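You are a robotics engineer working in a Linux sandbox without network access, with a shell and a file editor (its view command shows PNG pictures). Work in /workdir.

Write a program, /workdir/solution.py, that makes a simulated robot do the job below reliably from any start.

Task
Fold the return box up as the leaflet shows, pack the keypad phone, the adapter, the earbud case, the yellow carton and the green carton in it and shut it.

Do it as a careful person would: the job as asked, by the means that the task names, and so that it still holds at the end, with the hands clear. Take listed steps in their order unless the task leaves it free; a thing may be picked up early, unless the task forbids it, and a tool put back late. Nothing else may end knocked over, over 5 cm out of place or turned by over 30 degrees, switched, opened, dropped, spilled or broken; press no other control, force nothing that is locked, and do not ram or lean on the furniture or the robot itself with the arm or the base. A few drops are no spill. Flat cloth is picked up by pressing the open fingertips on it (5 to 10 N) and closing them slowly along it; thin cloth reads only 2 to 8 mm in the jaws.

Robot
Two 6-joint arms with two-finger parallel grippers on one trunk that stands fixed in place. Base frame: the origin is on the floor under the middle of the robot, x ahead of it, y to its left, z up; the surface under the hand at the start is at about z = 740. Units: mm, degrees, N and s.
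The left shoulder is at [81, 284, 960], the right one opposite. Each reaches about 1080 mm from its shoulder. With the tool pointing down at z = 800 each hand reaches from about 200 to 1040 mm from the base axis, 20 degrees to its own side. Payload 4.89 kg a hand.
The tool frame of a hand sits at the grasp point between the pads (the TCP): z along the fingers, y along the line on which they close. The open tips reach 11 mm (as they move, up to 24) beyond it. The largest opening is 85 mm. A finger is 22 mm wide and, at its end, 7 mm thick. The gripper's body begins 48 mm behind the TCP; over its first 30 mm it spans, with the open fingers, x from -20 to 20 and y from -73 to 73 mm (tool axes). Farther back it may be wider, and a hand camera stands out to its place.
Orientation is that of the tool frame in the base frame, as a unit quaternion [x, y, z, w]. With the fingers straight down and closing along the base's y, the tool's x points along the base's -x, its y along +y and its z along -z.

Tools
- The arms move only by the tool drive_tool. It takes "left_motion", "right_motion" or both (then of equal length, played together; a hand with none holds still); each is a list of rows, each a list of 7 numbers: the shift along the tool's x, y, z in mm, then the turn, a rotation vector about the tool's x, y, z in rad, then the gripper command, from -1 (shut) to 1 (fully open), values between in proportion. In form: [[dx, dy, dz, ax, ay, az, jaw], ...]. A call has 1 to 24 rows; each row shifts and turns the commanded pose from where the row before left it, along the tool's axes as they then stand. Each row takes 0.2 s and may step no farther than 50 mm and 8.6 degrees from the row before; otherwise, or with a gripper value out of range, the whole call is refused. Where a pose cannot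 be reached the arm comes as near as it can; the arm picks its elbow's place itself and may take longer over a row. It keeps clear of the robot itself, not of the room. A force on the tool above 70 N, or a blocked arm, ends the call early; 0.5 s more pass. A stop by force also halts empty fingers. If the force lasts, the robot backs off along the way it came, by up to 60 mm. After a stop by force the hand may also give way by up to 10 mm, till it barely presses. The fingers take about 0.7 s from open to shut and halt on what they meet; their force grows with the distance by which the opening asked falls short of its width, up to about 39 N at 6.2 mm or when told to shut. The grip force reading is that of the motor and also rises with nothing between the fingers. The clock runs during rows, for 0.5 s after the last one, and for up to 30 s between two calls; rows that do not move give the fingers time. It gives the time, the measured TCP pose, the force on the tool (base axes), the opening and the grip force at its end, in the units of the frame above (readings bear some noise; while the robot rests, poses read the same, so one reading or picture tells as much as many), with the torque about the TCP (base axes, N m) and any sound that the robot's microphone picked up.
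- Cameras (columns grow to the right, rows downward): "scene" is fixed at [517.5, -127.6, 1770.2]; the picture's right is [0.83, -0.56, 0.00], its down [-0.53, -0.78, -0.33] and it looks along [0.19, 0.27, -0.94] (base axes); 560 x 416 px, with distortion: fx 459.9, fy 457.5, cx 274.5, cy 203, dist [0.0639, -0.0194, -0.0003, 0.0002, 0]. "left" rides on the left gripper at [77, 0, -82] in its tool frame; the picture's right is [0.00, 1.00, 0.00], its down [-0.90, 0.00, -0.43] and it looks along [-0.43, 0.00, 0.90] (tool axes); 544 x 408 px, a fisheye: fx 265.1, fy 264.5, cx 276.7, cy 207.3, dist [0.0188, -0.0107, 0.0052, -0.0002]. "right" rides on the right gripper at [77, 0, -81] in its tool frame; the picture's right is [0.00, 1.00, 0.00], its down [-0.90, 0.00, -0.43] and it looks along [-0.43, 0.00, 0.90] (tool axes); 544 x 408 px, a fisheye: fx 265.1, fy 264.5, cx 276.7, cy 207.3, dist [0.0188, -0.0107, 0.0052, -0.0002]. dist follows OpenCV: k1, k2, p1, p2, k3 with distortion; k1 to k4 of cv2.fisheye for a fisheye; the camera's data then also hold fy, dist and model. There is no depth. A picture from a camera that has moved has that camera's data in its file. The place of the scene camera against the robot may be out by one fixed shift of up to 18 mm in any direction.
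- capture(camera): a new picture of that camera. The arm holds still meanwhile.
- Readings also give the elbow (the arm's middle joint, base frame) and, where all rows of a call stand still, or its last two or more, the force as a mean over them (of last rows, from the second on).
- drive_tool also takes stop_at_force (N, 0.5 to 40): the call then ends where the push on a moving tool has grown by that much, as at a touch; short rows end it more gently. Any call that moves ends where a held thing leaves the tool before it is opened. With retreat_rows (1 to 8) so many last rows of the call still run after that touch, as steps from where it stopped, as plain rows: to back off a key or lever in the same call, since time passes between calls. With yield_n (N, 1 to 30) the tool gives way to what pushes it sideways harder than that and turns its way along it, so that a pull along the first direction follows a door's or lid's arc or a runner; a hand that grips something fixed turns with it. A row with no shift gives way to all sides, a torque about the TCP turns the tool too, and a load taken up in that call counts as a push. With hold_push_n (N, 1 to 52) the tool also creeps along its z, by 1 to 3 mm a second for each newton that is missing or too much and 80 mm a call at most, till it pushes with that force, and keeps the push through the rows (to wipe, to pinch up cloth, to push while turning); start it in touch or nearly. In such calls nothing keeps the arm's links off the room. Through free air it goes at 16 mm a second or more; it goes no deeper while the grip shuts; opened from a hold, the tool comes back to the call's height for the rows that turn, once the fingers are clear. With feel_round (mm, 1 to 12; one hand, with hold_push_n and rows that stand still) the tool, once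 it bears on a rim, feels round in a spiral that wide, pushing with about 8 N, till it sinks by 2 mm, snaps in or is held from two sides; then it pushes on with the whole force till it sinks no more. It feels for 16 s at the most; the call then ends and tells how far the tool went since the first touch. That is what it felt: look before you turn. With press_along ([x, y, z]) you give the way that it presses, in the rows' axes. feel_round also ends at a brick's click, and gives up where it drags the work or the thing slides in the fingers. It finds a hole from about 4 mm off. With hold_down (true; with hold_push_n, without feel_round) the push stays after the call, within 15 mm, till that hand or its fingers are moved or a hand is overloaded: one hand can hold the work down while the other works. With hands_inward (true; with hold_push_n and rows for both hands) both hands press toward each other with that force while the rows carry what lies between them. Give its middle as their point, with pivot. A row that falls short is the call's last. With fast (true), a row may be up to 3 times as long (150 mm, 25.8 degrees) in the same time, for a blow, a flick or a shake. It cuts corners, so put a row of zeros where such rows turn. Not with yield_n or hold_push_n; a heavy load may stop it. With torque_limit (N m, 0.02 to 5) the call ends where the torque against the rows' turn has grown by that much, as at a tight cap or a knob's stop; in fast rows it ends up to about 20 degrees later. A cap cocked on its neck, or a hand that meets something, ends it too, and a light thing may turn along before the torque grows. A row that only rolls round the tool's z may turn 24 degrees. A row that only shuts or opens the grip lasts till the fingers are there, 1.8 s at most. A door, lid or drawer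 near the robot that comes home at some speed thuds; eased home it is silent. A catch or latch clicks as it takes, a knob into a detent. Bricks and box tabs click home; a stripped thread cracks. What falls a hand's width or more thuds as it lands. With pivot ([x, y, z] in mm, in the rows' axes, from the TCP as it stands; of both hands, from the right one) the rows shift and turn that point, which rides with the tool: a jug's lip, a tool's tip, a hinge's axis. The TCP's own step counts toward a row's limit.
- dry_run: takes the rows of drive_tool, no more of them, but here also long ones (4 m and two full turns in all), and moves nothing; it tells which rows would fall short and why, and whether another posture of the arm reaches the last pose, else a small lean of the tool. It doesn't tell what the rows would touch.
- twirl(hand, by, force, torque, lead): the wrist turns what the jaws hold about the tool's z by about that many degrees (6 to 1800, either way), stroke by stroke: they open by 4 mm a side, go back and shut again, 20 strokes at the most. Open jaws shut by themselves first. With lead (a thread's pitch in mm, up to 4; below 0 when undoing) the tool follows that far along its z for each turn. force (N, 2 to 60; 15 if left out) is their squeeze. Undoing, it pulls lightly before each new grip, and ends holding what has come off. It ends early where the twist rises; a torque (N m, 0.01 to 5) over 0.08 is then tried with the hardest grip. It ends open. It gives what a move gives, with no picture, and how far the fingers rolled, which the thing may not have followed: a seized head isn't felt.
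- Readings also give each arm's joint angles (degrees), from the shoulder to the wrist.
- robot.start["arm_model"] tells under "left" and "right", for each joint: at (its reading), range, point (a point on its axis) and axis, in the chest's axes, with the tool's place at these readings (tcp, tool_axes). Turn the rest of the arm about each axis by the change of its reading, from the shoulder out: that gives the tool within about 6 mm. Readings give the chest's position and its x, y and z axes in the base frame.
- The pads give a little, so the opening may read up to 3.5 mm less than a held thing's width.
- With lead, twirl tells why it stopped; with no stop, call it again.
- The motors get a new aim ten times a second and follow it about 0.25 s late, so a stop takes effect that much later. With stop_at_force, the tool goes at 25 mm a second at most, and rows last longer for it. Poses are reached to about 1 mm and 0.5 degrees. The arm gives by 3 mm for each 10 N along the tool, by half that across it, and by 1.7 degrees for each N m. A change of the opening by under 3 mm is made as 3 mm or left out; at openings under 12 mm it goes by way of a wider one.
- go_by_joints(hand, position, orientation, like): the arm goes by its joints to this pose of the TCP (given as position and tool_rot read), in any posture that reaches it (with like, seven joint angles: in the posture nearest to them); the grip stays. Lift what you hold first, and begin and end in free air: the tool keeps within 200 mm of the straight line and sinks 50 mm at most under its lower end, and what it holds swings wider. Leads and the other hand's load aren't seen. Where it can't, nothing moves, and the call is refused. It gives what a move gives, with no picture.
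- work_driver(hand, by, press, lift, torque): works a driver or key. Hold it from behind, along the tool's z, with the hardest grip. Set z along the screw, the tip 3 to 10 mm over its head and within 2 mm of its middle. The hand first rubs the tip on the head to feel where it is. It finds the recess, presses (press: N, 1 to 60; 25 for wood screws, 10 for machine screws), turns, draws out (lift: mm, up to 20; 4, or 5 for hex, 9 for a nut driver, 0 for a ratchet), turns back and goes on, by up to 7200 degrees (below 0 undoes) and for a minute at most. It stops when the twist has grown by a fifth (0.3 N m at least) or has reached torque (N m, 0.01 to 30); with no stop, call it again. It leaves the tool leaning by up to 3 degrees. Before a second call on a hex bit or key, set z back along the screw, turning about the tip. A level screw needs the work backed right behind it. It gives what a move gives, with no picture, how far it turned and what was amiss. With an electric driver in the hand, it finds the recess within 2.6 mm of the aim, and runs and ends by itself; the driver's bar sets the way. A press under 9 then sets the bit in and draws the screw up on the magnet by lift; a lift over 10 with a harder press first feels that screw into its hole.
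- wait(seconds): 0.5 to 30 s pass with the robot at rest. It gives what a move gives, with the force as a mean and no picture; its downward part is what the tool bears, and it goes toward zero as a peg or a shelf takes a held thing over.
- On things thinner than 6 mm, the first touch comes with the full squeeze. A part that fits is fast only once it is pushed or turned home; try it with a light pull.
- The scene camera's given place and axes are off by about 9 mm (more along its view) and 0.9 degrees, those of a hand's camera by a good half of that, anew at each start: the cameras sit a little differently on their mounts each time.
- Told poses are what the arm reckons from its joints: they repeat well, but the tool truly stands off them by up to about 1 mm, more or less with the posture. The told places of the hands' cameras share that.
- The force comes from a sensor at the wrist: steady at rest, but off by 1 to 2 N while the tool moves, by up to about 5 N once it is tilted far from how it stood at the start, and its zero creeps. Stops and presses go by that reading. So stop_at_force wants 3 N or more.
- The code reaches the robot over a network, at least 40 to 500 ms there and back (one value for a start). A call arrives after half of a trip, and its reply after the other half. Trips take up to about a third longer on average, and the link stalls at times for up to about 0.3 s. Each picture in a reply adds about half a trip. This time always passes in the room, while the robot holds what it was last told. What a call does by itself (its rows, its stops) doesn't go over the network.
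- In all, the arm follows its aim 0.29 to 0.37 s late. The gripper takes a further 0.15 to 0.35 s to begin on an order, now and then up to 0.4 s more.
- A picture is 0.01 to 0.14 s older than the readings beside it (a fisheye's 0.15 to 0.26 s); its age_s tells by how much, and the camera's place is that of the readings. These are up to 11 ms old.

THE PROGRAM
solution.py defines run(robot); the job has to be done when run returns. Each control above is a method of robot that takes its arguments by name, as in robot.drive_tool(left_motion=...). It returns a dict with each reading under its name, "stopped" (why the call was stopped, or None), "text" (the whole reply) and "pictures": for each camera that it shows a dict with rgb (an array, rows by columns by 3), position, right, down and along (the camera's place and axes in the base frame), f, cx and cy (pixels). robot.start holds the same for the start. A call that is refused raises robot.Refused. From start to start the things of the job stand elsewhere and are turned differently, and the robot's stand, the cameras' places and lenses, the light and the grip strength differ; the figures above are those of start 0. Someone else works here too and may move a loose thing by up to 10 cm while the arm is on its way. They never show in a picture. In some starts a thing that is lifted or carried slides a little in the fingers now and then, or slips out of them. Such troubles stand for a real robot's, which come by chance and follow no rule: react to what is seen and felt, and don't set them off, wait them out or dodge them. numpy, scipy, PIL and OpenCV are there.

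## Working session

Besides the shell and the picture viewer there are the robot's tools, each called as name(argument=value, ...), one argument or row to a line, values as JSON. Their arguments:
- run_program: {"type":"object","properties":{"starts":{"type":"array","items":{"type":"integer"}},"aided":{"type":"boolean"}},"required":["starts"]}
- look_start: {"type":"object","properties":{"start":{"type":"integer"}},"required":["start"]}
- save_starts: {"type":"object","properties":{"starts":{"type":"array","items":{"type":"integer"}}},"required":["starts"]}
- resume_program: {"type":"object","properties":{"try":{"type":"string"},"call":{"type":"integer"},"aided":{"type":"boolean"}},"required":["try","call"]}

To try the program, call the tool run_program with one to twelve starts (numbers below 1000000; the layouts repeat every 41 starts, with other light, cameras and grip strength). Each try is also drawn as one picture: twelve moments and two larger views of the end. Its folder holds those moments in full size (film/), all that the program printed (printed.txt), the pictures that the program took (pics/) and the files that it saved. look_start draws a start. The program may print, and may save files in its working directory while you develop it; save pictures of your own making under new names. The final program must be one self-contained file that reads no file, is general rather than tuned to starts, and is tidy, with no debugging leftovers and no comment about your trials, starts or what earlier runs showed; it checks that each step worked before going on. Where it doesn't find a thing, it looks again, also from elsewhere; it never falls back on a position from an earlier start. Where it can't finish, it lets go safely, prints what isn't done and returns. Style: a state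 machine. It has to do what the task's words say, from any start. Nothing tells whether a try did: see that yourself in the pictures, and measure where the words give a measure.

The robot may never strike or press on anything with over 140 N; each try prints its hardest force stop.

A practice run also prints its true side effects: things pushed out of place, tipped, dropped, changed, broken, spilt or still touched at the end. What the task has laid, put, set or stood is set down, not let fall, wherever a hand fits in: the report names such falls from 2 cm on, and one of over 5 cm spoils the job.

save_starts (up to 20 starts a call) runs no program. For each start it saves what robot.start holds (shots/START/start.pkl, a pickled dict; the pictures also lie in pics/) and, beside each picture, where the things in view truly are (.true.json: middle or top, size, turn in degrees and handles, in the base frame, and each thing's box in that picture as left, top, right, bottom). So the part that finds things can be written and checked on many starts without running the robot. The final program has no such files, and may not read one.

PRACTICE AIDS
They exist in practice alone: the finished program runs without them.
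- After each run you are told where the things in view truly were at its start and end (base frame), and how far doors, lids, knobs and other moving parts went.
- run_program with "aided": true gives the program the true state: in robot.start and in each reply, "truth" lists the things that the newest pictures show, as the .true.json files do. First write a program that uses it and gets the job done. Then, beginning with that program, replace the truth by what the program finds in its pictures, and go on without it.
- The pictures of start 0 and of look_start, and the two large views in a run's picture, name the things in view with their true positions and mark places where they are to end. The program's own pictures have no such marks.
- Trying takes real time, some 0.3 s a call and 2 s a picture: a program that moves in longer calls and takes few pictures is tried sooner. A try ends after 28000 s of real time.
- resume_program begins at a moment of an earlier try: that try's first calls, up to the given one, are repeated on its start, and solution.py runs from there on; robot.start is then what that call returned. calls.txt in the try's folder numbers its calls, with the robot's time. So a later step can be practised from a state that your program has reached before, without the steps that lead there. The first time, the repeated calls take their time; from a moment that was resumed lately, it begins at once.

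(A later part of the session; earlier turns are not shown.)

```bash
cd /workdir; sed -n 340,660p src/d_job.py; cat src/z_dev.py
```

```text
            raise Trouble(f"a finger met something on its way down to the {item.name}")
        arm.grip(0)
        if not -5.5 < arm.width - item.size[grasp.axis] < 2.5:
            raise Trouble(f"the {item.name} isn't squarely in the fingers")
        arm.load, item.attempts = item, 0
        return grasp

    def parking_place(self, item, grasp):
        """The nearest spot out of the box's way from which the item in this grasp can be packed later on."""
        radius = np.hypot(*item.size[:2]) / 2
        others = on_map(*(other.footprint() for other in self.items if other is not item))
        room = np.minimum(distance_to(~self.table | others) - 26, distance_to(self.keep_clear()) - 6) - radius
        cost = (np.linalg.norm(GRID - item.frame.origin[:2], axis=-1) + 50 * np.maximum(0, -room)
                + 20 * np.maximum(0, np.linalg.norm(GRID - grasp.arm.shoulder[:2], axis=-1) - 860)
                + 20 * np.maximum(0, grasp.arm.side * GRID[..., 1]))
        spots = []
        for _ in range(30):
            spots.append(Frame(*GRID[np.unravel_index(cost.argmin(), cost.shape)], TABLE_Z, item.frame.yaw))
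            end = shifted(grasp.pose, spots[-1].origin - item.frame.origin)
            if self.is_free(hand_points(end), self.blocks(item)) and self.plan_grasp(item, spots[-1], spare=25):
                return spots[-1]
            cost[np.linalg.norm(GRID - spots[-1].origin[:2], axis=-1) < 20] = np.inf
        return spots[0]

    def park(self, item, grasp):
        """Sets the gripped item down on the table, out of the box's way."""
        spot = self.parking_place(item, grasp)
        end = shifted(grasp.pose, spot.origin - item.frame.origin)
        height = 30 if self.lies_flat() else CARRY_HEIGHT + 8 * self.in_tray(item)
        raised = shifted(grasp.pose, UP * (TABLE_Z + height - item.frame.origin[2]))
        carry(grasp.arm, [raised, *self.way_round_box(item, raised, shifted(end, UP * height))], end)
        item.frame = spot
        release(grasp.arm)

    def stow(self, item, grasp):
        """Takes the gripped item in over a side wall and sets it down in its berth."""
        spins = (-90, 90) if item.berth_closing else (0,)
        turn = min((self.box.attitude(spin) for spin in spins),
                   key=lambda turn: abs(spin_and_lean(turn)[0] - spin_and_lean(grasp.pose.turn)[0]))
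        height = grasp.pose.place[2] - item.frame.origin[2]
        side = np.sign(self.box.to_local(item.frame.origin)[0])
        raised = shifted(grasp.pose, UP * CARRY_HEIGHT)
        gate, over, end = (Pose(self.box.to_base((x, item.berth[1], height + z)), turn, 0) for x, z in (
            (215 * side, CARRY_HEIGHT), (item.berth[0], CARRY_HEIGHT), (item.berth[0], CARD)))
        is_down = carry(grasp.arm, [raised, *self.way_round_box(item, raised, gate), over], end)
        item.frame = Frame(*self.box.to_base((*item.berth, CARD)), self.box.yaw + item.berth_yaw)
        if is_down:
            release(grasp.arm)
            item.packed = True
        else:
            print(f"The {item.name} came down on something, and is taken out again.")
            self.park(item, grasp._replace(pose=end))

    def plan_drag(self, item, shift):
        """An arm and its fingertips' pose on the item's top for drawing it by shift, or None."""
        top = Frame(*item.frame.origin + UP * item.size[2], self.goal.yaw)
        blocks = self.blocks(item)
        for (outward, back), arm in product(((0, 0), (20, 0), (0, -25), (25, -25)),
                                            sorted(self.rig.arms, key=lambda arm: arm.side * top.origin[1])):
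            pose = top.finger((0, 0, 0), 0, (outward * arm.side, back), (np.sign(outward) * arm.side, np.sign(back)))
            way = [shifted(pose, UP * 60), pose, shifted(pose, shift)]
            if min(map(arm.reach_margin, way)) > 14 and self.is_free(swept_by_hand(way), blocks):
                return arm, pose
        return None

    def drag(self, item):
        """Draws the item by its top to where the fingers can get round it; tells whether there is such a place."""
        rim = item.frame.to_base(np.column_stack([item.outline.points - 4 * item.outline.normals,
                                                  np.full(len(item.outline.points), 2.0)]))
        blocks = self.blocks(item)
        touching = [strikes(rim, block) for block in blocks]
        floor = UP * (TABLE_Z + CARD * self.in_tray(item) - item.frame.origin[2])
        for length, angle in product((25, 40, 60, 80, 110, 140), range(0, 360, 30)):
            shift = np.array([*length * ray(self.box.yaw + angle), 0])
            there = Frame(*item.frame.origin + shift + floor, item.frame.yaw)
            if (self.table[cells_of(rim + 1.3 * shift)].all() and self.is_free(rim + shift + floor, blocks)
                    and self.is_free(rim + shift / 2, [block for block, met in zip(blocks, touching) if not met])
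                    and self.plan_grasp(item, there) and (plan := self.plan_drag(item, shift))):
                arm, pose = plan
                self.withdraw(self.rig.arm(-arm.side))
                arm.travel(*self.way_over_lid(arm.aim, shifted(pose, UP * 60)))
                item.attempts = 0
                draw_along(arm, pose, shift)
                item.frame = there
                return True
        return False

    def fetch(self, item, to_pack):
        """Takes the item one step on: into the box if to_pack and it can be gripped for that, else to a better place."""
        if item.attempts < 4:
            for spare, put in ((0, self.stow), (None, self.park))[not to_pack:]:
                if self.plan_grasp(item, item.frame, spare):
                    grasp = self.pick(item, spare)
                    return grasp and put(item, grasp)
        if self.drag(item):
            return None
        item.attempts = 0
        if self.in_tray(item):
            print(f"The {item.name} can't be put straight, and stays where it lies in the box.")
            item.berth, item.berth_yaw = self.box.to_local(item.frame.origin)[:2], item.frame.yaw - self.box.yaw
            item.packed = True
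            return None
        self.find_items([item])
        raise Trouble(f"there is no way to grip the {item.name}")

    # Steering the blank

    def course(self, turn):
        """The frames that the blank passes through: first to its goal, then round by turn about its middle."""
        start, end = (frame.to_base(BLANK_MIDDLE) for frame in (self.box, self.goal))
        stations = [(middle, 0) for middle in np.linspace(start, end, 2 + int(np.linalg.norm(end - start) / 15))]
        stations += [(end, angle) for angle in np.linspace(0, turn, 2 + int(abs(turn) / 5))[1:]]
        return [Frame(*Frame(*middle, self.box.yaw + angle).to_base(np.negative(BLANK_MIDDLE)), self.box.yaw + angle)
                for middle, angle in stations]

    def keep_clear(self):
        """The cells that the blank and the fingers will pass over."""
        if not self.lies_flat():
            return on_map(self.box.to_base(WORK_ZONE))
        course = self.course(wrap(self.goal.yaw - self.box.yaw))
        return (on_map(*(frame.to_base(BLANK_SHAPE) for frame in course), margin=14)
                | on_map(*(frame.to_base(WORK_ZONE) for frame in (course[0], self.goal))))

    def in_way(self):
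        keep_clear = self.keep_clear()
        return [item for item in self.items if (on_map(item.footprint()) & keep_clear).any()]

    def at_goal(self):
        across, along, _ = self.goal.to_local(self.box.origin)
        return abs(across) < 15 and -12 < along < 8 and abs(wrap(self.box.yaw - self.goal.yaw)) < 4

    # Folding

    def hold_for(self, worker, spot):
        """Has the other hand hold the blank down at this spot, and the worker look at it."""
        holder = self.rig.arm(-worker.side)
        if not (holder.holding_down and self.spot_held == spot):
            if holder.holding_down:
                holder.lift(80)
            elif not worker.holding_down:
                self.withdraw(holder)
                self.watch_box(worker, VIEWS[spot])
                self.withdraw(worker)
            if worker.holding_down:
                worker.lift(80)
            worker.travel(self.viewpoint(worker, VIEWS[spot]))
            hold_flat(holder, self.box, spot)
            self.spot_held = spot
        held = self.box.to_base(spot)
        self.watch_box(worker, VIEWS[spot])
        if np.linalg.norm(self.box.to_base(spot) - held) > 15:
            raise Trouble("the blank was moved")

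    def fold(self, name, worker, spot, crease, rims, gone):
        """Makes a fold unless it is made. It lifts these rims, and bares the table at or behind the points gone."""
        if (name, worker.side) not in self.done:
            self.hold_for(worker, spot)
            self.rims -= set(product(rims, [worker.side]))
            crease(worker, self.box)
            if not self.shows_table(self.watch_box(worker, VIEWS[spot]), gone, worker.side):
                raise Trouble(f"the {worker.name} {name} didn't stay folded")
            self.done.add((name, worker.side))

    def hold_front_wall(self):
        self.withdraw(self.left)
        if self.right.holding_down:
            self.right.lift(100)
        self.watch_box(self.right, OVER_TRAY)
        self.right.travel(self.box.finger((110, 60, 200)))
        hold_front_wall(self.left, self.box)

    # States

    def survey(self):
        """Finds the blank, corrects the cameras by it, and maps the table and the things."""
        for overview in self.overviews():
            self.box, seen = search_blank(overview)
            if seen > 0.35:
                break
        else:
            raise Trouble("the blank isn't in view")
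        x, y, _ = self.box.to_base(BLANK_MIDDLE)
        close = []
        for arm in self.rig.arms:
            self.withdraw(self.rig.arm(-arm.side))
            for out, height, spin in ((60, 260, 80), (20, 200, 0), (20, 280, -70)):
                arm.travel(Pose(np.array([min(x - 50, 710), y / 2 - out * arm.side, TABLE_Z + height]),
                                attitude(spin * arm.side), 0))
                close += self.look(arm)
        self.withdraw(self.right)
        outline = box_outline(both(*FLAT_BLANK))
        self.box, seen = fit_outline(overview + close, outline, self.box, reaches=(14, 8, 4, 2, 2), calibrate=True)
        if seen.mean() < 0.5 or share_bare(close, outline, self.box) > 0.1:
            raise Trouble("the pictures of the blank don't agree")
        self.table, edge = table_top(overview, self.box.to_base(BLANK_SHAPE))
        behind = GRID[~self.table & (GRID[..., 0] > edge + 200) & (abs(GRID[..., 1]) < 160), 0].min(initial=np.inf)
        self.goal = Frame(max(edge + 75, min(max(edge + 95, 620), behind - 300)), 0, TABLE_Z, -90)
        self.find_items(self.items, overview + close)
        return "clear"

    def regroup(self):
        """After trouble with the blank: finds it and the things anew, since one of them may have been moved."""
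        pictures = next((pictures for pictures in self.overviews() if self.fit_box(pictures)), None)
        if not pictures:
            raise Trouble("the box can't be made out")
        self.withdraw(*self.rig.arms)
        self.find_items(self.items, pictures)
        return "clear"

    def clear(self):
        """Parks what lies in the blank's way, and what would be out of reach behind the raised lid."""
        items = self.in_way()
        if self.lies_flat():
            items += [item for item in self.items if not self.plan_grasp(item, item.frame, spare=15)]
        if not items:
            return self.state_after_clearing
        self.fetch(next((item for item in items if self.plan_grasp(item, item.frame)), items[0]), to_pack=False)
        return "clear"

    def steer(self):
        """Slides and turns the blank to where both hands reach all of it."""
        self.withdraw(self.left)
        picture = self.watch_box(self.right, OVER_TRAY)
        for item in self.items:
            self.find_item(item, [picture])
        if self.in_way():
            return "clear"
        if self.at_goal():
            return "sides"
        turn = wrap(self.goal.yaw - self.box.yaw)
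        slants = {heading: wrap(heading - turn) for heading in range(0, 360, 90)}
        strokes = {heading: np.clip(turn, -STEER_SLANT - slant, STEER_SLANT - slant)
                   for heading, slant in slants.items() if abs(slant) <= STEER_SLANT}
        heading = max(strokes, key=lambda heading: abs(strokes[heading]))
        course = self.course(strokes[heading])
        slide_blank(self.rig, course, heading)
        self.box = course[-1]
        return "steer"

    def sides(self):
        for arm in (self.right, self.left):
            self.fold("side", arm, ON_BOTTOM, crease_side, ("side", "front ear", "back ear"),
                      patch((140, 148, 156), range(-45, 46, 15)))
        return "ears"

    def ears(self):
        for arm, (name, end) in product((self.left, self.right), (("back ear", 1), ("front ear", -1))):
            self.fold(name, arm, ON_BOTTOM, lambda arm, box: crease_ear(arm, box, end), (),
                      patch(range(130, 143, 2), (67 * end, 70 * end), (15, 25)))
        return "front_wall"

    def front_wall(self):
        if self.rig.clicks < 2:
            self.hold_for(self.right, ON_BOTTOM)
            self.rims -= both("inner wall", "flat front wall")
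            lift_front_wall(self.right, self.box)
            roll_front_wall(self.right, self.box)
            pinch_front_wall(self.right, self.left, self.box)
            if not self.left.holding_down:
                self.withdraw(self.left)
        for x in (55, 75, 20):
            if self.rig.clicks < 2:
                seat_tabs(self.right, self.box, x)
        if self.rig.clicks < 2:
            raise Trouble("the tabs didn't click home")
        self.rims |= both("raised front", "raised side")
        self.watch_box(self.right, VIEWS[ON_BOTTOM])
        return "flap"

    def flap(self):
        self.hold_for(self.right, ON_LID)
        self.rims -= both("flap")
        crease_flap(self.right, self.box)
        return "wings"

    def wings(self):
        for arm in (self.right, self.left):
            self.fold("wing", arm, ON_LID, crease_wing, ("wing",), patch((136, 141, 146), range(150, 191, 10)))
        return "back_wall"

    def back_wall(self):
        self.hold_front_wall()
        self.rims -= both("flat back wall")
        raise_back_wall(self.right, self.box)
        self.withdraw(self.right)
        self.withdraw(self.left)
        if self.shows_table(self.watch_box(self.right, OVER_TRAY), patch((100, 105, 110), (140, 150, 160), (85,))):
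            raise Trouble("the back wall didn't stay up")
        self.done.add("back wall")
        return "pack"

    def pack(self):
        """Looks into the box, then takes out what lies amiss there or packs the next item."""
        arm = min(self.rig.arms, key=lambda arm: np.linalg.norm(arm.aim.place - self.box.origin))
        picture = self.watch_box(arm, OVER_TRAY)
        for item in self.items:
            if self.in_tray(item, margin=50):
                self.inspect(item, picture)
        loose = sorted((item for item in self.items if not item.packed),
                       key=lambda item: -item.frame.origin[2] * self.in_tray(item))
        if not loose:
            return "shut"
        self.fetch(loose[0], to_pack=not self.in_tray(loose[0]))
        return "pack"

    def shut(self):
        self.hold_front_wall()
        swing_lid(self.right, self.box)
        tuck_flap(self.left, self.right, self.box)
        self.withdraw(self.left)
        self.right.travel(self.box.finger((150, 40, 110), 0, (20, 0)))
        picture, = self.look(self.right)
        self.withdraw(self.right)
        if not self.shows_table(picture, patch((-117,), range(-45, -14, 5), (51, 53, 55))):
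            raise Trouble("the lid doesn't stay down")
        return None


def run(robot):
    Job(robot).run()


# ---- dev harness
import pickle,sys,time,base64,traceback
np.set_printoptions(formatter={'float':lambda v:'%.1f'%v},linewidth=200)
class Spy:
    def __init__(s,r):
        s.r=r; s.start=r.start; s.Refused=r.Refused; s.n=s.m=0; s.T={}; s.old={}; s.job=None; s.f=open('log.txt','w'); s.clock=0; s.pics=[]; s.see(r.start)
    def out(s,*a): print(*a,file=s.f,flush=True)
    def see(s,r):
        new={}
        for t in r.get('truth') or []:
            n=t['name'].replace('return box ',''); s.T[n]=t
            if 'now' in t: new[''.join(w[0] for w in n.split()).upper()]=round(t['now'])
        ch=' '.join(f'{k}={v}' for k,v in sorted(new.items()) if abs(s.old.get(k,0)-v)>=2); s.old.update({k:v for k,v in new.items() if abs(s.old.get(k,0)-v)>=2})
        b=s.T.get('return box'); j=s.job
        if b and j and j.box and any(t['name']=='return box' for t in r.get('truth') or []):
            e=j.box.to_local(b['centre'])[:2]; y=wrap(b['yaw']-j.box.yaw)
            if abs(e).max()>1.7 or abs(y)>.9 or b['tilt']: ch+=' box%s%.1f'%(e,y)+(' tilt%d'%b['tilt'] if b['tilt'] else '')
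        return ch
    def __getattr__(s,name):
        def call(**kw):
            s.n+=1
            if name!='capture': s.m=s.n
            who=[f.name for f in traceback.extract_stack()[:-1] if f.name not in ('move','travel','wait','touch','<lambda>','<listcomp>','call','step','run','note','<genexpr>')][-1]
            r=getattr(s.r,name)(**kw); ch=s.see(r); o=''
            if name=='drive_tool':
                s.clock=r['clock']; F=s.job.box or Frame(0,0,0,0)
                for h in ('left','right'):
                    if h+'_motion' in kw:
                        o+=f" {h[0]}{F.to_local(r[h+'_position'])} F{F.turn.inv().apply(r[h+'_wrist_force'])} w{r[h+'_gripper_width']:.0f}"+(f" g{r[h+'_grip_force']:.0f}" if r[h+'_gripper_width']>2 and r[h+'_grip_force']>3 else '')
                o+=' '+' | '.join(l[:(14 if 'as was asked' in l else 200)] for l in r['text'].split('\n') if not l.startswith(('clock','left_','right_','chest','left joints','right joints','truth')))
            if name=='capture' and s.job.state=='pack':
                for t in r.get('truth') or []:
                    i=[i for i in s.job.items if i.name==t['name']]
                    if i and (abs(s.job.box.to_local(t['centre'])[:2])<(170,110)).all() and (t['tilt'] or np.linalg.norm(s.job.box.to_local(t['centre'])[:2]-i[0].berth)>4): ch+=f" T:{t['name'][:3]}{s.job.box.to_local(t['centre']).round().astype(int)}{wrap(t['yaw']-s.job.box.yaw,180):.0f}/{t['tilt']}"
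            if name=='capture':
                c=kw['camera']; o=c+str(len(s.pics))
                s.pics.append(dict(pic=dict(r['pictures'][c]),hand=c,truth=r.get('truth'),state=s.job.state,who=who,n=s.n,rims=set(s.job.rims),box=s.job.box and (*s.job.box.origin,s.job.box.yaw)))
            if name!='wait' or ch: s.out(f'{s.n} [{s.clock:.0f}] {who}',o,ch)
            return r
        return call
import builtins
SPY=[]
def print(*a,**k):
    if 'file' not in k and SPY and not a[0].startswith('Trouble in'): SPY[0].out('!!! said',*a)
    builtins.print(*a,**k)
class Dev(Job):
    def step(s):
        spy=s.rig.robot; fr=lambda f:f and (*f.origin,f.yaw)
        ctx=dict(after=s.state_after_clearing,spot=s.spot_held,n=spy.m,state=s.state,mounts=s.mounts,rims=s.rims,done=s.done,box=fr(s.box),goal=fr(s.goal),table=None if s.table is None else np.packbits(s.table),clicks=s.rig.clicks,
                 items=[(fr(i.frame),i.packed) for i in s.items],hold=[a.holding_down for a in s.rig.arms],opening=[a.aim.opening for a in s.rig.arms])
        pickle.dump(ctx,open(f'ctx_{spy.m}.pkl','wb'))
        spy.out(f'=== {s.state} after call {spy.m} [{spy.clock:.0f}]', 'box',s.box and np.array(fr(s.box)))
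        if s.state in ('pack','clear'): spy.out('   ',*[f'{i.name[:3]}{s.box.to_local(i.frame.origin).round().astype(int)}{wrap(i.frame.yaw-s.box.yaw,180):.0f}{"P"*bool(i.packed)}' for i in s.items])
        if s.state in STOP: return None
        try:
            r=super().step()
            if s.state in LAST: raise SystemExit
            return r
        except (Trouble,spy.Refused) as t:
            spy.out('!!!',t)
            if HALT: raise SystemExit
            raise
def run(robot):
    spy=Spy(robot); job=Dev(spy); spy.job=job; SPY[:]=[spy]
    if CTX:
        c=pickle.loads(base64.b64decode(CTX)); fr=lambda f:f and Frame(*f)
        spy.n=spy.m=c.get('n',0); job.spot_held=c.get('spot'); job.state=c['state']; job.state_after_clearing=c.get('after','steer'); job.mounts=c['mounts']; job.rims=both(*c['rims']) if isinstance(min(c['rims']),str) else c['rims']; job.done=c['done']; job.box=fr(c['box']); job.goal=fr(c['goal']); job.rig.clicks=c['clicks']
        job.table=np.unpackbits(c['table'])[:GRID[...,0].size].reshape(GRID.shape[:2])>0
        for i,(f,p) in zip(job.items,c['items']): i.frame=fr(f); i.packed=p
        for a,h,o in zip(job.rig.arms,c['hold'],c['opening']): a.holding_down=h; a.aim=a.aim._replace(opening=o)
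    try: job.run()
    except SystemExit: pass
    except Exception: spy.out('!!! CRASH',traceback.format_exc()); raise
    finally:
        pickle.dump(dict(pics=spy.pics,mounts=job.mounts),open('pics.pkl','wb'))
        spy.out('END',spy.clock,' '.join(f'{k}={v}' for k,v in sorted(spy.old.items())))
```

```bash
cd /workdir; cat src/b_vision.py
```

```text
# ---------------------------------------------------------------------------------------------- seeing

TABLE_Z = 740.0
CARD = 3.0   # thickness of the card
CELL = 4.0   # size of a cell of the table's map
GRID = np.stack(np.meshgrid(np.arange(200, 1400, CELL), np.arange(-720, 720, CELL), indexing="ij"), -1)
MOUNT_SPREAD = np.array([5.0, 5.0, 5.0, 0.6, 0.6, 0.6])  # how far off a hand's camera may sit, and be turned

# The rims of the box's panels on its right half, from front to back, and how high each stands.
RIMS = {
    "inner wall": ([(0, -146.5), (49, -146.5), (51, -149.2), (84, -149.2), (86, -146.5), (115.3, -146.5),
                    (117.8, -109.3)], CARD),
    "front ear": ([(123.7, -109.3), (150.5, -109.3), (160.3, -89), (160.3, -57.5)], CARD),
    "side": ([(161.8, -57.5), (161.8, 57.5)], CARD),
    "back ear": ([(160.3, 57.5), (160.3, 86), (150.5, 106), (123.7, 106)], CARD),
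    "wing": ([(118, 108), (128, 111), (138, 121), (150, 144), (150, 194), (118, 206)], CARD),
    "flap": ([(111.5, 213), (101.5, 246), (0, 246)], CARD),
    "flat front wall": ([(122.3, -101), (122.3, -66)], CARD),
    "flat back wall": ([(121.6, 66), (121.6, 101)], CARD),
    "raised front": ([(0, -61.4), (120, -61.4)], 44.3),
    "raised side": ([(121.4, -55), (121.4, 55)], 41.7),
}
FLAT_BLANK = ("inner wall", "front ear", "side", "back ear", "wing", "flap")
BLANK_SHAPE = np.array([point for name in FLAT_BLANK for point in RIMS[name][0]], float)
BLANK_SHAPE = np.concatenate([BLANK_SHAPE, BLANK_SHAPE[::-1] * [-1, 1]])

CARD_EDGES = (("card", "table"),)

Outline = namedtuple("Outline", "points normals heights")


def outline_of(lines, spacing, margin):
    """Evenly spread points along (corners, height) lines that run counterclockwise round a thing."""
    parts = []
    for corners, height in lines:
        for a, b in zip(np.array(corners[:-1], float), np.array(corners[1:], float)):
            length = np.linalg.norm(b - a)
            if length > 2 * margin:
                along, count = (b - a) / length, max(1, round((length - 2 * margin) / spacing))
                parts += [(a + along * (margin + (length - 2 * margin) * (k + 0.5) / count),
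                           (along[1], -along[0]), height) for k in range(count)]
    return Outline(*map(np.array, zip(*parts)))


def both(*names):
    """These rims on the left and on the right."""
    return set(product(names, (-1, 1)))


def box_outline(rims):
    lines = [([(x * side, y) for x, y in RIMS[name][0][::side]], RIMS[name][1]) for name, side in sorted(rims)]
    return outline_of(lines, 5.0, 2.0)


def rounded_shape(size, radius):
    """The corners of a rectangle with rounded corners, counterclockwise."""
    return np.array([(np.array(size[:2]) / 2 - radius) * np.sign(ray(45 + quarter)) + radius * ray(quarter + angle)
                     for quarter in range(0, 360, 90) for angle in np.linspace(0, 90, 2 + int(radius / 4))])


def patch(xs, ys, zs=(0,)):
    return np.array([[(x, y, z) for x in xs for y in ys for z in zs]], float)


def on_map(*shapes, margin=0.0):
    """The cells of the table's map that these polygons cover, grown by margin."""
    cells = np.zeros(GRID.shape[:2], np.uint8)
    for shape in shapes:
        cv2.fillPoly(cells, [np.round((shape[:, 1::-1] - GRID[0, 0, ::-1]) / CELL).astype(np.int32)], 1)
    return distance_to(cells > 0) <= margin


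def distance_to(cells):
    return CELL * cv2.distanceTransform(np.uint8(~cells), cv2.DIST_L2, cv2.DIST_MASK_PRECISE)


class Picture:
    """A picture of a hand's camera. Its colours are told against the table's, which cancels tint and shade."""

    def __init__(self, data, mount):
        self.mount = mount
        self.place = np.array(data["position"], float)
        self.axes = np.array([data["right"], data["down"], data["along"]], float)
        self.focal, self.centre = np.array([data["f"], data["fy"]]), np.array([data["cx"], data["cy"]])
        self.dist = np.array(data["dist"][:4], float)
        self.rgb = np.float32(data["rgb"])
        logs = np.log(cv2.GaussianBlur(self.rgb, (0, 0), 0.7) + 4)
        red, blue, light = logs[..., 0] - logs[..., 1], logs[..., 2] - logs[..., 1], logs.mean(-1)
        brown = (red > 0.12) & (red < 0.6) & (blue < -0.22) & (blue > -0.9) & (light > 3.8)
        if brown.sum() < 1500:
            raise Trouble("a picture shows no table")
        red, blue, light = (layer - np.median(layer[brown]) for layer in (red, blue, light))
        rows, columns = np.indices(light.shape)
        clear = np.hypot(columns - self.centre[0], rows - self.centre[1]) < 1.07 * self.focal[0]
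        clear[[0, -1]] = clear[:, [0, -1]] = False
        table = np.float32((np.hypot(red / 0.12, blue / 0.18) < 1) & (light > -1.5) & clear)
        grey = (abs(red + 0.28) < 0.15) & (abs(blue - 0.37) < 0.18)
        shade = cv2.blur(table * light, (41, 41)) / (cv2.blur(table, (41, 41)) + 0.01)
        dark = ((grey & (light - shade < -0.1)) | (light < -1.3)) & (table == 0)
        _, blobs = cv2.connectedComponents(np.uint8(dark | ~clear))
        fingers = (blobs == blobs[0, 0]) & (rows > self.centre[1] + 30)
        glossy = grey & (light - shade < 0.35)
        kinds = {
            "table": table > 0,
            "thing": table == 0,
            "card": grey & (light > -0.55),
            "green": (red < -0.48) & (blue < 0.3),
            "yellow": (red < -0.06) & (red > -0.42) & (blue < -0.16) & (light - shade > -0.6),
            "pink": (red > -0.1) & (blue > 0.33) & (light > -0.5),
            "blue": (red < -0.25) & (blue > 0.58),
            "black": (dark | glossy) & ~fingers & (blue < 0.58) & (red > -0.48),
            "bright mark": np.clip(cv2.blur(cv2.morphologyEx(light, cv2.MORPH_TOPHAT, np.ones((7, 7))), (3, 3)) / 0.3, 0, 1),
        }
        self.kinds = {name: np.float32(kind * clear) for name, kind in kinds.items()}
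        self.kinds |= {"not " + name: clear - kind for name, kind in self.kinds.items()}
        self.kinds |= {"darker": (0.5 - 2 * light) * clear, "lighter": (0.5 + 2 * light) * clear}

    def project(self, points, mount=None):
        mount = self.mount if mount is None else mount
        turn = Rotation.from_rotvec(mount[3:], degrees=True).as_matrix()
        x, y, z = np.moveaxis(((points - self.place) @ self.axes.T - mount[:3]) @ turn, -1, 0)
        radius = np.hypot(x, y) + 1e-9
        angle = np.minimum(np.arctan2(radius, z), 1.5)
        scale = angle * np.polyval([*self.dist[::-1], 1], angle ** 2) / radius
        return np.stack([x * scale, y * scale], -1) * self.focal + self.centre

    @staticmethod
    def read(layer, pixels):
        return cv2.remap(layer, np.float32(pixels), None, cv2.INTER_LINEAR)

    def shows(self, kind, points):
        """How much each of these points (rows by columns by 3) looks like that kind of surface."""
        return self.read(self.kinds[kind], self.project(points))

    def mapped(self, kind, height):
        return self.shows(kind, np.dstack([GRID, np.full(GRID.shape[:2], TABLE_Z + height)]))

    def silhouette(self, outline, frame):
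        """The outline as it is seen from here: the foot of the faces in view and the top of the others."""
        facing = ((frame.to_local(self.place)[:2] - outline.points) * outline.normals).sum(-1) > 0
        return np.column_stack([outline.points, np.where(facing, 0, outline.heights)])

    def edges(self, outline, frame, contrasts, reach):
        """Looks across the outline, within reach pixels, for a step between an (inside, outside) pair of kinds."""
        points = self.silhouette(outline, frame)
        normals = np.column_stack([outline.normals, 0 * outline.heights])
        pixels = self.project(frame.to_base(points))
        along = self.project(frame.to_base(points + np.cross(UP, normals))) - pixels
        across = np.stack([-along[:, 1], along[:, 0]], -1) / (np.linalg.norm(along, axis=1, keepdims=True) + 1e-9)
        across *= np.sign(((self.project(frame.to_base(points + normals)) - pixels) * across).sum(-1))[:, None]
        steps = np.arange(-2 * reach - 14, 2 * reach + 15) / 2
        lines = pixels[:, None] + steps[:, None] * across[:, None]
        middle, depths = np.arange(14, len(steps) - 14), np.arange(4, 8)[:, None]
        near = np.min([np.where(self.read(self.kinds[inside], lines)[:, middle - depths].mean(1)
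                                + self.read(self.kinds[outside], lines)[:, middle + depths].mean(1) > 1.6,
                                abs(steps[middle]) + 100 * rank, np.inf)
                       for rank, (inside, outside) in enumerate(contrasts)], 0)
        found = np.flatnonzero(np.isfinite(near.min(1)))
        colours, at = self.read(self.rgb, lines)[found], middle[near[found].argmin(1)]
        for _ in range(3):
            window = np.take_along_axis(colours, (at[:, None] + np.arange(-6, 7))[..., None], 1)
            within, beyond = window[:, :2].mean(1), window[:, -2:].mean(1)
            contrast = within - beyond
            share = ((window - beyond[:, None]) * contrast[:, None]).sum(-1) / ((contrast ** 2).sum(-1)[:, None] + 1)
            offset = steps[at] + (np.clip(share, 0, 1).sum(1) - 6.5) / 2
            at = np.clip(np.round(2 * (offset - steps[0])).astype(int), 6, len(steps) - 7)
        return found, points[found], pixels[found] + offset[:, None] * across[found], across[found]


def fit_outline(pictures, outline, frame, contrasts=CARD_EDGES, reaches=(10, 5, 3, 2), calibrate=False):
    """Moves frame till the outline lies on the pictures' edges; with calibrate, corrects the cameras too.

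    Returns the frame, and for each point of the outline whether an edge was seen right on it.
    """
    mounts = list({id(picture.mount): picture.mount for picture in pictures}.values()) if calibrate else []
    slots = {id(mount): slice(3 + 6 * k, 9 + 6 * k) for k, mount in enumerate(mounts)}
    guess = np.array([*frame.origin[:2], frame.yaw])
    values = np.concatenate([guess, *mounts])
    for reach in reaches:
        edges = [picture.edges(outline, frame, contrasts, reach) for picture in pictures]

        def misses(trial):
            moved = Frame(*trial[:2], frame.origin[2], trial[2])
            return [((picture.project(moved.to_base(points), trial[slots[id(picture.mount)]] if calibrate else None)
                      - pixels) * across).sum(-1) for picture, (_, points, pixels, across) in zip(pictures, edges)]

        def errors(trial):
            return np.concatenate([*misses(trial), (trial[:3] - guess) / 50,
                                   *(trial[slot] / MOUNT_SPREAD for slot in slots.values())])

        values = least_squares(errors, values, loss="cauchy", f_scale=reach / 4, x_scale="jac", max_nfev=15).x
        frame = Frame(*values[:2], frame.origin[2], wrap(values[2]))
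        for mount in mounts:
            mount[:] = values[slots[id(mount)]]
    seen = np.zeros(len(outline.points), bool)
    for (found, *_), miss in zip(edges, misses(values)):
        seen[found[abs(miss) < 0.65 * reaches[-1]]] = True
    return frame, seen


def pins_down(outline, seen):
    """How many points' worth of edge were seen across the direction in which a fit is least sure."""
    return np.linalg.eigvalsh(outline.normals[seen].T @ outline.normals[seen])[0]


def share_bare(pictures, outline, frame):
    """How much of the rim in view shows bare table, which speaks against the box being there."""
    normals = np.column_stack([outline.normals, 0 * outline.heights])
    table, card = (sum(picture.shows(kind, frame.to_base(picture.silhouette(outline, frame) - 4 * normals)[None]).sum()
                       for picture in pictures) for kind in ("table", "card"))
    return table / (table + card + 1)


def sweep_for_box(pictures, outline, frame):
    """The place round about frame at which the outline best parts card from table."""
    shifts = np.array([(x, y, 0) for x in range(-120, 121, 8) for y in range(-120, 121, 8)])
    normals = np.column_stack([outline.normals, 0 * outline.heights])
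    trials = []
    for yaw in frame.yaw + np.arange(-40, 41, 4):
        turned, score = Frame(*frame.origin, yaw), 0
        for picture in pictures[-4:]:
            rim = picture.silhouette(outline, turned)
            inner, outer = (turned.to_base(rim + depth * normals)[::3] + shifts[:, None] for depth in (-8, 8))
            score += (picture.shows("card", inner) * picture.shows("table", outer)).sum(1)
        trials.append((score.max(), Frame(*(frame.origin + shifts[score.argmax()]), yaw)))
    return max(trials, key=lambda trial: trial[0])[1]


def search_blank(pictures):
    """Finds the flat blank anywhere on the table; returns its frame and the share of its rim that was seen."""
    table, card = (sum(picture.mapped(kind, CARD) for picture in pictures) for kind in ("table", "card"))
    table, card = (layer / np.maximum(table + card, 1) for layer in (table, card))
    half = int(300 / CELL)
    best = []
    for yaw in range(-180, 180, 4):
        inside = np.zeros((2 * half + 1, 2 * half + 1), np.uint8)
        corners = Frame(0, 0, 0, yaw).to_base(BLANK_SHAPE)[:, 1::-1] / CELL + half
        cv2.fillPoly(inside, [np.round(corners).astype(np.int32)], 1)
        ring = np.float32(cv2.dilate(inside, np.ones((7, 7))) - inside)
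        inside = np.float32(inside) / inside.sum()
        score = (cv2.filter2D(table, -1, ring / ring.sum() - 6 * inside, borderType=cv2.BORDER_CONSTANT)
                 + cv2.filter2D(card, -1, inside / 2, borderType=cv2.BORDER_CONSTANT))
        best.append((score.max(), yaw, GRID[np.unravel_index(score.argmax(), score.shape)]))
    first = max(best, key=lambda entry: entry[0])
    second = max((entry for entry in best if abs(wrap(entry[1] - first[1])) > 150), key=lambda entry: entry[0])
    outline = box_outline(both(*FLAT_BLANK))
    fits = [max((fit_outline([picture], outline, Frame(*place, TABLE_Z, yaw))
                 for picture in pictures), key=lambda fit: fit[1].sum()) for _, yaw, place in (first, second)]
    frame, seen = max(fits, key=lambda fit: fit[1].sum())
    return frame, seen.mean()


class Item:
    """A thing to be packed: its looks, its place in the box, and where it was last seen."""

    def __init__(self, name, size, radius, colour, grip_axis, berth, berth_closing, marks=None):
        self.name, self.size, self.colour = name, size, colour
        self.marks = marks  # points of its top that are bright, and points that are plain
        self.grip_axis, self.berth, self.berth_closing = grip_axis, berth, berth_closing
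        self.berth_yaw = berth_closing + 90 * grip_axis
        self.shape = rounded_shape(size, radius)
        self.outline = outline_of([([*self.shape, self.shape[0]], size[2] - radius / 8)], 3.0, 1.0)
        self.contrasts = (("thing", "table"), ("darker", "lighter") if colour == "black" else (colour, "not " + colour))
        self.frame = None
        self.packed = False
        self.attempts = 0  # at gripping it where it lies

    def footprint(self):
        return self.frame.to_base(self.shape)

    def shows_marks(self, picture, frame, shifts):
        """For each shift of the frame, how plainly the item's marks show, either way round; 0 if it has none."""
        if not self.marks:
            return np.zeros(len(shifts))
        bright, plain = ([picture.shows("bright mark", frame.to_base(np.concatenate(points, 1) * [1, way, 1])
                                        + shifts[:, None]).mean(1) for way in (-1, 1)] for points in self.marks)
        return np.maximum(np.subtract(bright, plain).max(0), 0)

    def fit(self, picture, frame):
        """The item's frame near this one, and the share of its outline that bears the fit out."""
        reach = int(np.clip(round(3.4 * picture.focal[0] / np.linalg.norm(picture.place - frame.origin)), 2, 5))
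        contrasts = self.contrasts[:1] if self.colour == "black" else self.contrasts  # shadows would mislead it
        frame, seen = fit_outline([picture], self.outline, frame, contrasts, (reach + 2, reach, reach))
        rim = picture.silhouette(self.outline, frame)
        rim[:, :2] -= 5 * self.outline.normals
        tinted = picture.shows(self.colour, frame.to_base(rim)[None]).mean()
        worst_side = min(seen[self.outline.normals @ ray(angle) > 0.7].mean() for angle in range(0, 360, 90))
        marked, = self.shows_marks(picture, frame, np.zeros((1, 3)))
        return frame, max((2 * seen.mean() + worst_side) / 3, marked) * (tinted > 0.25)

    def clues(self, picture, region, floor):
        """Places in this region of the map at which the item's colour shows."""
        patches = np.uint8((picture.mapped(self.colour, floor - TABLE_Z + self.size[2] / 2) > 0.5) & region)
        patches = cv2.morphologyEx(patches, cv2.MORPH_CLOSE, np.ones((3, 3)))
        _, labels, stats, middles = cv2.connectedComponentsWithStats(patches)
        areas = stats[:, cv2.CC_STAT_AREA] * CELL ** 2 / (self.size[0] * self.size[1])
        for label in range(1, len(areas)):
            if 0.2 < areas[label] < 3:
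                yield GRID[0, 0] + CELL * middles[label, ::-1]
            if areas[label] > 1.5 and self.colour == "black" and region.mean() < 0.03:  # it may lie in a shadow
                yield from GRID[::8, ::8][cv2.dilate(np.uint8(labels == label), np.ones((3, 3)))[::8, ::8] > 0]

    def sweep(self, picture, around, spacing, turns):
        """Tries the outline in a lattice of places and at these turns; returns the best score and its frame."""
        shifts = spacing * patch(range(-6, 7), range(-6, 7))[0]
        normals = np.column_stack([self.outline.normals, 0 * self.outline.heights])
        trials = []
        for turn in turns:
            frame = Frame(*around.origin, around.yaw + turn)
            rim = picture.silhouette(self.outline, frame)
            inner, outer = (picture.project(frame.to_base(rim + depth * normals)[::2] + shifts[:, None])
                            for depth in (-2.5, 3.5))
            steps = [picture.read(picture.kinds[inside], inner) + picture.read(picture.kinds[outside], outer) - 1
                     for inside, outside in self.contrasts]
            score = ((np.clip(steps, -1, 1).sum(0) + picture.read(picture.kinds[self.colour], inner)).mean(1)
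                     + 2 * self.shows_marks(picture, frame, shifts))
            trials.append((score.max(), Frame(*(frame.origin + shifts[score.argmax()]), frame.yaw)))
        return max(trials, key=lambda trial: trial[0])

    def search(self, picture, region, floor=TABLE_Z):
        """The best fit within this region of the map, and its score."""
        guesses = sorted((self.sweep(picture, Frame(*clue, floor, 0), 3, range(0, 180, 9))
                          for clue in self.clues(picture, region, floor)), key=lambda guess: -guess[0])
        fits = [self.fit(picture, self.sweep(picture, guess, 1, quarter + np.arange(-6, 7, 3))[1])
                for _, guess in guesses[:4] for quarter in (0, 90)]
        return max(fits, key=lambda fit: round(fit[1], 2), default=(None, 0.0))


def things_to_pack():
    """In the order of packing. Those of the back row are gripped across the box, those of the front row along it."""
    prongs_and_print = ([patch((-6.4, 6.4), (5.5, 9.5, 13.5, 17.5), (18,)), patch((-9, -3, 3, 9), (-11,), (18,))],
                        [patch((-13, 0, 13), (7, 16), (18,)), patch((-6.4, 6.4), (-4, 0), (18,))])
    return [Item("keypad phone", (44, 98, 17), 7, "blue", 0, (48, 27), 90),
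            Item("adapter", (36, 44, 18), 4, "black", 1, (3, -22), 0, prongs_and_print),
            Item("earbud case", (48, 42, 18), 15, "pink", 0, (71, -22), 0),
            Item("yellow carton", (38, 72, 18), 1, "yellow", 0, (-55, 29), 90),
            Item("green carton", (38, 56, 17), 1, "green", 1, (-67, -21), 0)]


def table_top(pictures, blank):
    """The cells of the map that are table, bare or under the blank or a small thing, and the x of its near edge."""
    bare = np.uint8(np.max([picture.mapped("table", 0) for picture in pictures], 0) > 0.5)
    bare = cv2.morphologyEx(cv2.morphologyEx(bare, cv2.MORPH_CLOSE, np.ones((3, 3))), cv2.MORPH_OPEN, np.ones((3, 3)))
    _, labels, stats, _ = cv2.connectedComponentsWithStats(bare)
    bare = np.isin(labels, 1 + np.flatnonzero(stats[1:, cv2.CC_STAT_AREA] * CELL ** 2 > 30000))
    columns = bare.any(0) & (abs(GRID[0, :, 1]) < 450)
    if not columns.any():
        raise Trouble("the table isn't in view")
    edge = np.percentile(GRID[bare[:, columns].argmax(0), 0, 0], 25)
    top = np.uint8(bare | on_map(blank, margin=8))
    top = cv2.morphologyEx(top, cv2.MORPH_CLOSE, cv2.getStructuringElement(cv2.MORPH_ELLIPSE, (21, 21)))
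    return (top > 0) & (GRID[..., 0] >= edge), edge
```

```bash
cd /workdir; ls v | head -50; ls runs | tail -12; cat build.py; cat sum.sh; cat f.sh; cat show.py; cat vk.py
```

```text
a.png
m0.png
m12.png
m18.png
m6.png
s0.png
054_start60
055_start48
056_start48
057_start43
057_start46
057_start47
057_start53
058_start46
059_start53
060_start47
061_start47
062_start47
import sys,base64,glob
a=sys.argv[1:]
s=''.join(open(f'src/{n}.py').read() for n in ('a_base','b_vision','c_fold','d_job'))
if 'final' not in a:
    ctx=[x for x in a if x.endswith('.pkl')]
    s+=open('src/z_dev.py').read()+f"\nSTOP={[x[5:] for x in a if x.startswith('stop=')]!r}\nLAST={[x[5:] for x in a if x.startswith('last=')]!r}\nHALT={'halt' in a}\nCTX={base64.b64encode(open(ctx[0],'rb').read()) if ctx else None!r}\n"
    for x in a:
        if x.endswith('.py'): s+=open(x).read()
open('solution.py','w').write(s); compile(s,'solution.py','exec')
for d in /workdir/runs/$1*; do echo "$(basename $d): $(grep -E '^END' $d/log.txt)"; grep -B1 '!!!' $d/log.txt | grep -v '^--' | sed 's/: the force on the tool passed.*//; s/stops so far: [0-9]*, the hardest at [0-9]* N//; s/; the commanded pose.*one//' | cut -c1-170 | head -${2:-6}; done
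f () 
{ 
    sed 's/: the force on the tool passed.*//; s/stops so far: [0-9]*, the hardest at [0-9]* N//' | cut -c1-${1:-200}
}
import pickle,sys,glob
exec(''.join(open(f'src/{n}.py').read() for n in ('a_base','b_vision','c_fold','d_job')))
np.set_printoptions(precision=2,suppress=True,linewidth=200)
def loadp(d):
    if not d.startswith('runs'): d=sorted(glob.glob(f'runs/{d}*'),key=len)[0]
    D=pickle.load(open(d+'/pics.pkl','rb')); return D
def pic(D,k):
    p=D['pics'][k]; P=Picture(p['pic'],D['mounts'][p['hand']]); P.meta=p; return P
def draw(P,pts=(),S=1.3,rims=True):
    im=cv2.resize(P.rgb[...,::-1].astype(np.uint8),None,fx=S,fy=S,interpolation=cv2.INTER_CUBIC)
    p=P.meta
    if p['box']:
        F=Frame(*p['box'])
        if rims and p['rims']:
            O=box_outline(both(*p['rims']) if isinstance(min(p['rims']),str) else p['rims']); G,seen=fit_outline([P],O,F)
            print('pins %.1f bare %.2f seen %.2f'%(pins_down(O,seen),share_bare([P],O,G),seen.mean()),F.to_local(G.origin)[:2],G.yaw-F.yaw); F=G
            for q,s in zip(P.project(F.to_base(P.silhouette(O,F))),seen): cv2.circle(im,tuple(((q+.5)*S).astype(int)),1,(0,255,0) if s else (0,0,255),-1)
        for a in pts:
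            for q in P.project(F.to_base(a.reshape(-1,3))): cv2.circle(im,tuple(((q+.5)*S).astype(int)),1,(255,0,0),-1)
    return im[::-1,::-1]
def sheet(ims,c=2):
    while len(ims)%c: ims.append(0*ims[0])
    cv2.imwrite('v/a.png',np.vstack([np.hstack(ims[i:i+c]) for i in range(0,len(ims),c)]))
if __name__=='__main__':
    D=loadp(sys.argv[1]); sheet([draw(pic(D,int(k))) for k in sys.argv[2:]])
from show import *
COL=dict(table=(40,90,150),card=(170,170,170),green=(0,200,0),yellow=(0,255,255),pink=(200,120,255),blue=(255,80,0),black=(0,0,180))
def kinds(P):
    im=np.zeros(P.rgb.shape,np.uint8)
    for k,c in COL.items(): im[P.kinds[k]>0]=c
    return im
if __name__=='__main__':
    ims=[]
    for a in sys.argv[1:]:
        r,k=a.split(':'); P=pic(loadp(r),int(k)); ims+=[draw(P,S=1.2),cv2.resize(kinds(P),None,fx=1.2,fy=1.2,interpolation=0)[::-1,::-1]]
    sheet(ims)
```

View /workdir/start0/pics/000_scene.png

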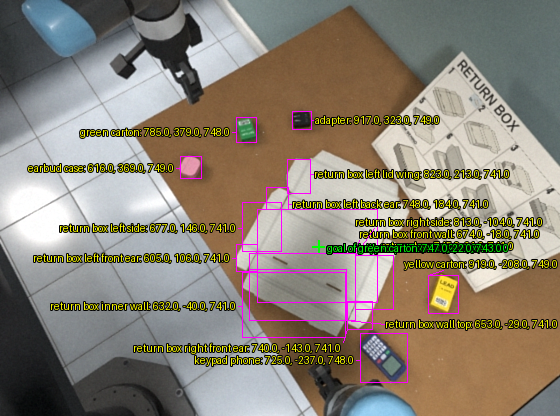

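```bash
cd /workdir; diff -r src src_059 && python build.py final && wc solution.py
```

```text
 1616  9602 82030 solution.py
```

run_program(
  starts=[84,88],
)

```text
start 84: the program ran to its end; ended at 841 s after 426 calls; force stops 0; side effects: none; picture: runs/063_start84/film.png
truly, at the start (base frame, mm): return box middle [736.0, -80.0, 741.0], turned -20.0 degrees; keypad phone middle [739.0, -345.0, 748.0], turned 64.0 degrees; return box inside top [736.0, -78.0, 743.0], turned -20.0 degrees; adapter middle [868.0, 232.0, 749.0], turned -111.0 degrees; earbud case middle [793.0, 313.0, 749.0], turned -61.0 degrees; yellow carton middle [628.0, -329.0, 749.0], turned 40.0 degrees; green carton middle [598.0, 134.0, 748.0], turned 171.0 degrees; return box left lid wing middle [666.0, 115.0, 741.0], turned to 0.0 degrees (shut 90.0, open 0.0); return box left back ear middle [630.0, 44.0, 741.0], turned to 0.0 degrees (shut 90.0, open 0.0); return box lid flap middle [813.0, 136.0, 741.0], turned to 0.0 degrees (shut 90.0, open 0.0); return box lid middle [789.0, 68.0, 741.0], turned to -0.0 degrees (shut 90.0, open 0.0); return box left front ear middle [574.0, -110.0, 741.0], turned to 0.0 degrees (shut 90.0, open 0.0); return box inner wall middle [692.0, -201.0, 741.0], turned to -0.0 degrees (shut 90.0, open 0.0); return box wall top middle [700.0, -179.0, 741.0], turned to -0.0 degrees (shut 90.0, open 0.0); return box back wall middle [763.0, -3.0, 741.0], turned to -0.0 degrees (shut 90.0, open 0.0); return box front wall middle [708.0, -156.0, 741.0], turned to -0.0 degrees (shut 90.0, open 0.0)
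truly, at the end (base frame, mm): return box middle [646.0, 0.0, 741.0], turned -91.0 degrees; keypad phone middle [674.0, -50.0, 751.0], turned -1.0 degrees; return box inside top [648.0, 0.0, 743.0], turned -91.0 degrees; adapter middle [624.0, -5.0, 752.0], turned 180.0 degrees; earbud case middle [621.0, -72.0, 752.0], turned -89.0 degrees; yellow carton middle [676.0, 54.0, 752.0], turned -1.0 degrees; green carton middle [627.0, 65.0, 751.0], turned 179.0 degrees; return box left side middle [648.0, 121.0, 762.0], turned to 90.5 degrees (shut 90.0, open 0.0); return box right side middle [645.0, -121.0, 762.0], turned to 90.5 degrees (shut 90.0, open 0.0); return box right lid wing middle [650.0, -117.0, 767.0], turned to 89.6 degrees (shut 90.0, open 0.0); return box left lid wing middle [652.0, 115.0, 767.0], turned to 98.6 degrees (shut 90.0, open 0.0); return box right back ear middle [703.0, -99.0, 762.0], turned to 89.3 degrees (shut 90.0, open 0.0); return box left back ear middle [705.0, 97.0, 762.0], turned to 89.3 degrees (shut 90.0, open 0.0); return box wall top middle [589.0, 0.0, 783.0], turned to 82.6 degrees (shut 90.0, open 0.0); return box lid flap middle [597.0, 0.0, 765.0], turned to 85.7 degrees (shut 90.0, open 0.0); return box inner wall middle [593.0, 0.0, 763.0], turned to 96.3 degrees (shut 90.0, open 0.0)
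truly, parts that move: return box left lid wing turns from 90 (shut) to 0 (open) degrees: 0 at the start, 0 to 172 on the way, 98.6 at the end; return box left back ear turns from 90 (shut) to 0 (open) degrees: 0 at the start, -78.3 to 155.7 on the way, 89.3 at the end; return box lid flap turns from 90 (shut) to 0 (open) degrees: 0 at the start, -0.4 to 107.9 on the way, 85.7 at the end; return box lid turns from 90 (shut) to 0 (open) degrees: -0 at the start, -6.4 to 93.8 on the way, 93.7 at the end; return box left front ear turns from 90 (shut) to 0 (open) degrees: 0 at the start, -78.3 to 156.1 on the way, 89.5 at the end; return box inner wall turns from 90 (shut) to 0 (open) degrees: -0 at the start, -0 to 109.1 on the way, 96.3 at the end; return box wall top turns from 90 (shut) to 0 (open) degrees: -0 at the start, -0.1 to 98.7 on the way, 82.6 at the end; return box back wall turns from 90 (shut) to 0 (open) degrees: -0 at the start, -0.1 to 90.6 on the way, 86.9 at the end
Trouble in packing the things: the keypad phone slipped out of the fingers
The box is folded, packed and shut.

start 88: the program ran to its end; ended at 986 s after 456 calls; force stops 0; side effects: none; picture: runs/063_start88/film.png
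truly, at the start (base frame, mm): return box middle [783.0, 149.0, 741.0], turned -84.0 degrees; keypad phone middle [746.0, -213.0, 748.0], turned -74.0 degrees; return box inside top [784.0, 149.0, 743.0], turned -84.0 degrees; adapter middle [735.0, 386.0, 749.0], turned -86.0 degrees; earbud case middle [773.0, 451.0, 749.0], turned 12.0 degrees; yellow carton middle [865.0, -69.0, 749.0], turned 96.0 degrees; green carton middle [970.0, 429.0, 748.0], turned 98.0 degrees; return box right front ear middle [716.0, -1.0, 741.0], turned to 0.0 degrees (shut 90.0, open 0.0); return box left front ear middle [685.0, 281.0, 741.0], turned to 0.0 degrees (shut 90.0, open 0.0); return box inner wall middle [655.0, 135.0, 741.0], turned to -0.0 degrees (shut 90.0, open 0.0); return box wall top middle [678.0, 138.0, 741.0], turned to -0.0 degrees (shut 90.0, open 0.0); return box front wall middle [702.0, 140.0, 741.0], turned to -0.0 degrees (shut 90.0, open 0.0); return box right side middle [798.0, 8.0, 741.0], turned to 0.0 degrees (shut 90.0, open 0.0); return box left side middle [767.0, 290.0, 741.0], turned to 0.0 degrees (shut 90.0, open 0.0)
truly, at the end (base frame, mm): return box middle [707.0, -3.0, 741.0], turned -91.0 degrees; keypad phone middle [734.0, -52.0, 751.0], turned -1.0 degrees; return box inside top [709.0, -3.0, 743.0], turned -91.0 degrees; adapter middle [686.0, -7.0, 752.0], turned 0.0 degrees; earbud case middle [685.0, -81.0, 752.0], turned 88.0 degrees; yellow carton middle [736.0, 51.0, 752.0], turned 179.0 degrees; green carton middle [686.0, 64.0, 751.0], turned 180.0 degrees; return box right side middle [705.0, -124.0, 762.0], turned to 90.6 degrees (shut 90.0, open 0.0); return box right lid wing middle [710.0, -120.0, 768.0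], turned to 90.1 degrees (shut 90.0, open 0.0); return box left side middle [709.0, 119.0, 762.0], turned to 90.7 degrees (shut 90.0, open 0.0); return box left lid wing middle [713.0, 112.0, 768.0], turned to 98.7 degrees (shut 90.0, open 0.0); return box right back ear middle [763.0, -101.0, 762.0], turned to 89.3 degrees (shut 90.0, open 0.0); return box left back ear middle [766.0, 95.0, 762.0], turned to 89.3 degrees (shut 90.0, open 0.0); return box wall top middle [649.0, -2.0, 783.0], turned to 82.9 degrees (shut 90.0, open 0.0); return box front wall middle [646.0, -2.0, 762.0], turned to 89.3 degrees (shut 90.0, open 0.0); return box lid flap middle [658.0, -2.0, 767.0], turned to 86.5 degrees (shut 90.0, open 0.0)
truly, parts that move: return box right front ear turns from 90 (shut) to 0 (open) degrees: 0 at the start, -77.5 to 156.9 on the way, 89.5 at the end; return box left front ear turns from 90 (shut) to 0 (open) degrees: 0 at the start, -77.6 to 157.9 on the way, 89.5 at the end; return box inner wall turns from 90 (shut) to 0 (open) degrees: -0 at the start, -0 to 108.8 on the way, 96 at the end; return box wall top turns from 90 (shut) to 0 (open) degrees: -0 at the start, -0.2 to 99 on the way, 82.9 at the end; return box front wall turns from 90 (shut) to 0 (open) degrees: -0 at the start, -0 to 93.1 on the way, 89.3 at the end; return box right side turns from 90 (shut) to 0 (open) degrees: 0 at the start, 0 to 160.4 on the way, 90.6 at the end; return box left side turns from 90 (shut) to 0 (open) degrees: 0 at the start, 0 to 160.4 on the way, 90.7 at the end; return box left back ear turns from 90 (shut) to 0 (open) degrees: 0 at the start, -77.6 to 157.6 on the way, 89.3 at the end
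The earbud case can't be put straight, and stays where it lies in the box.
The earbud case can't be put straight, and stays where it lies in the box.
The box is folded, packed and shut.
```

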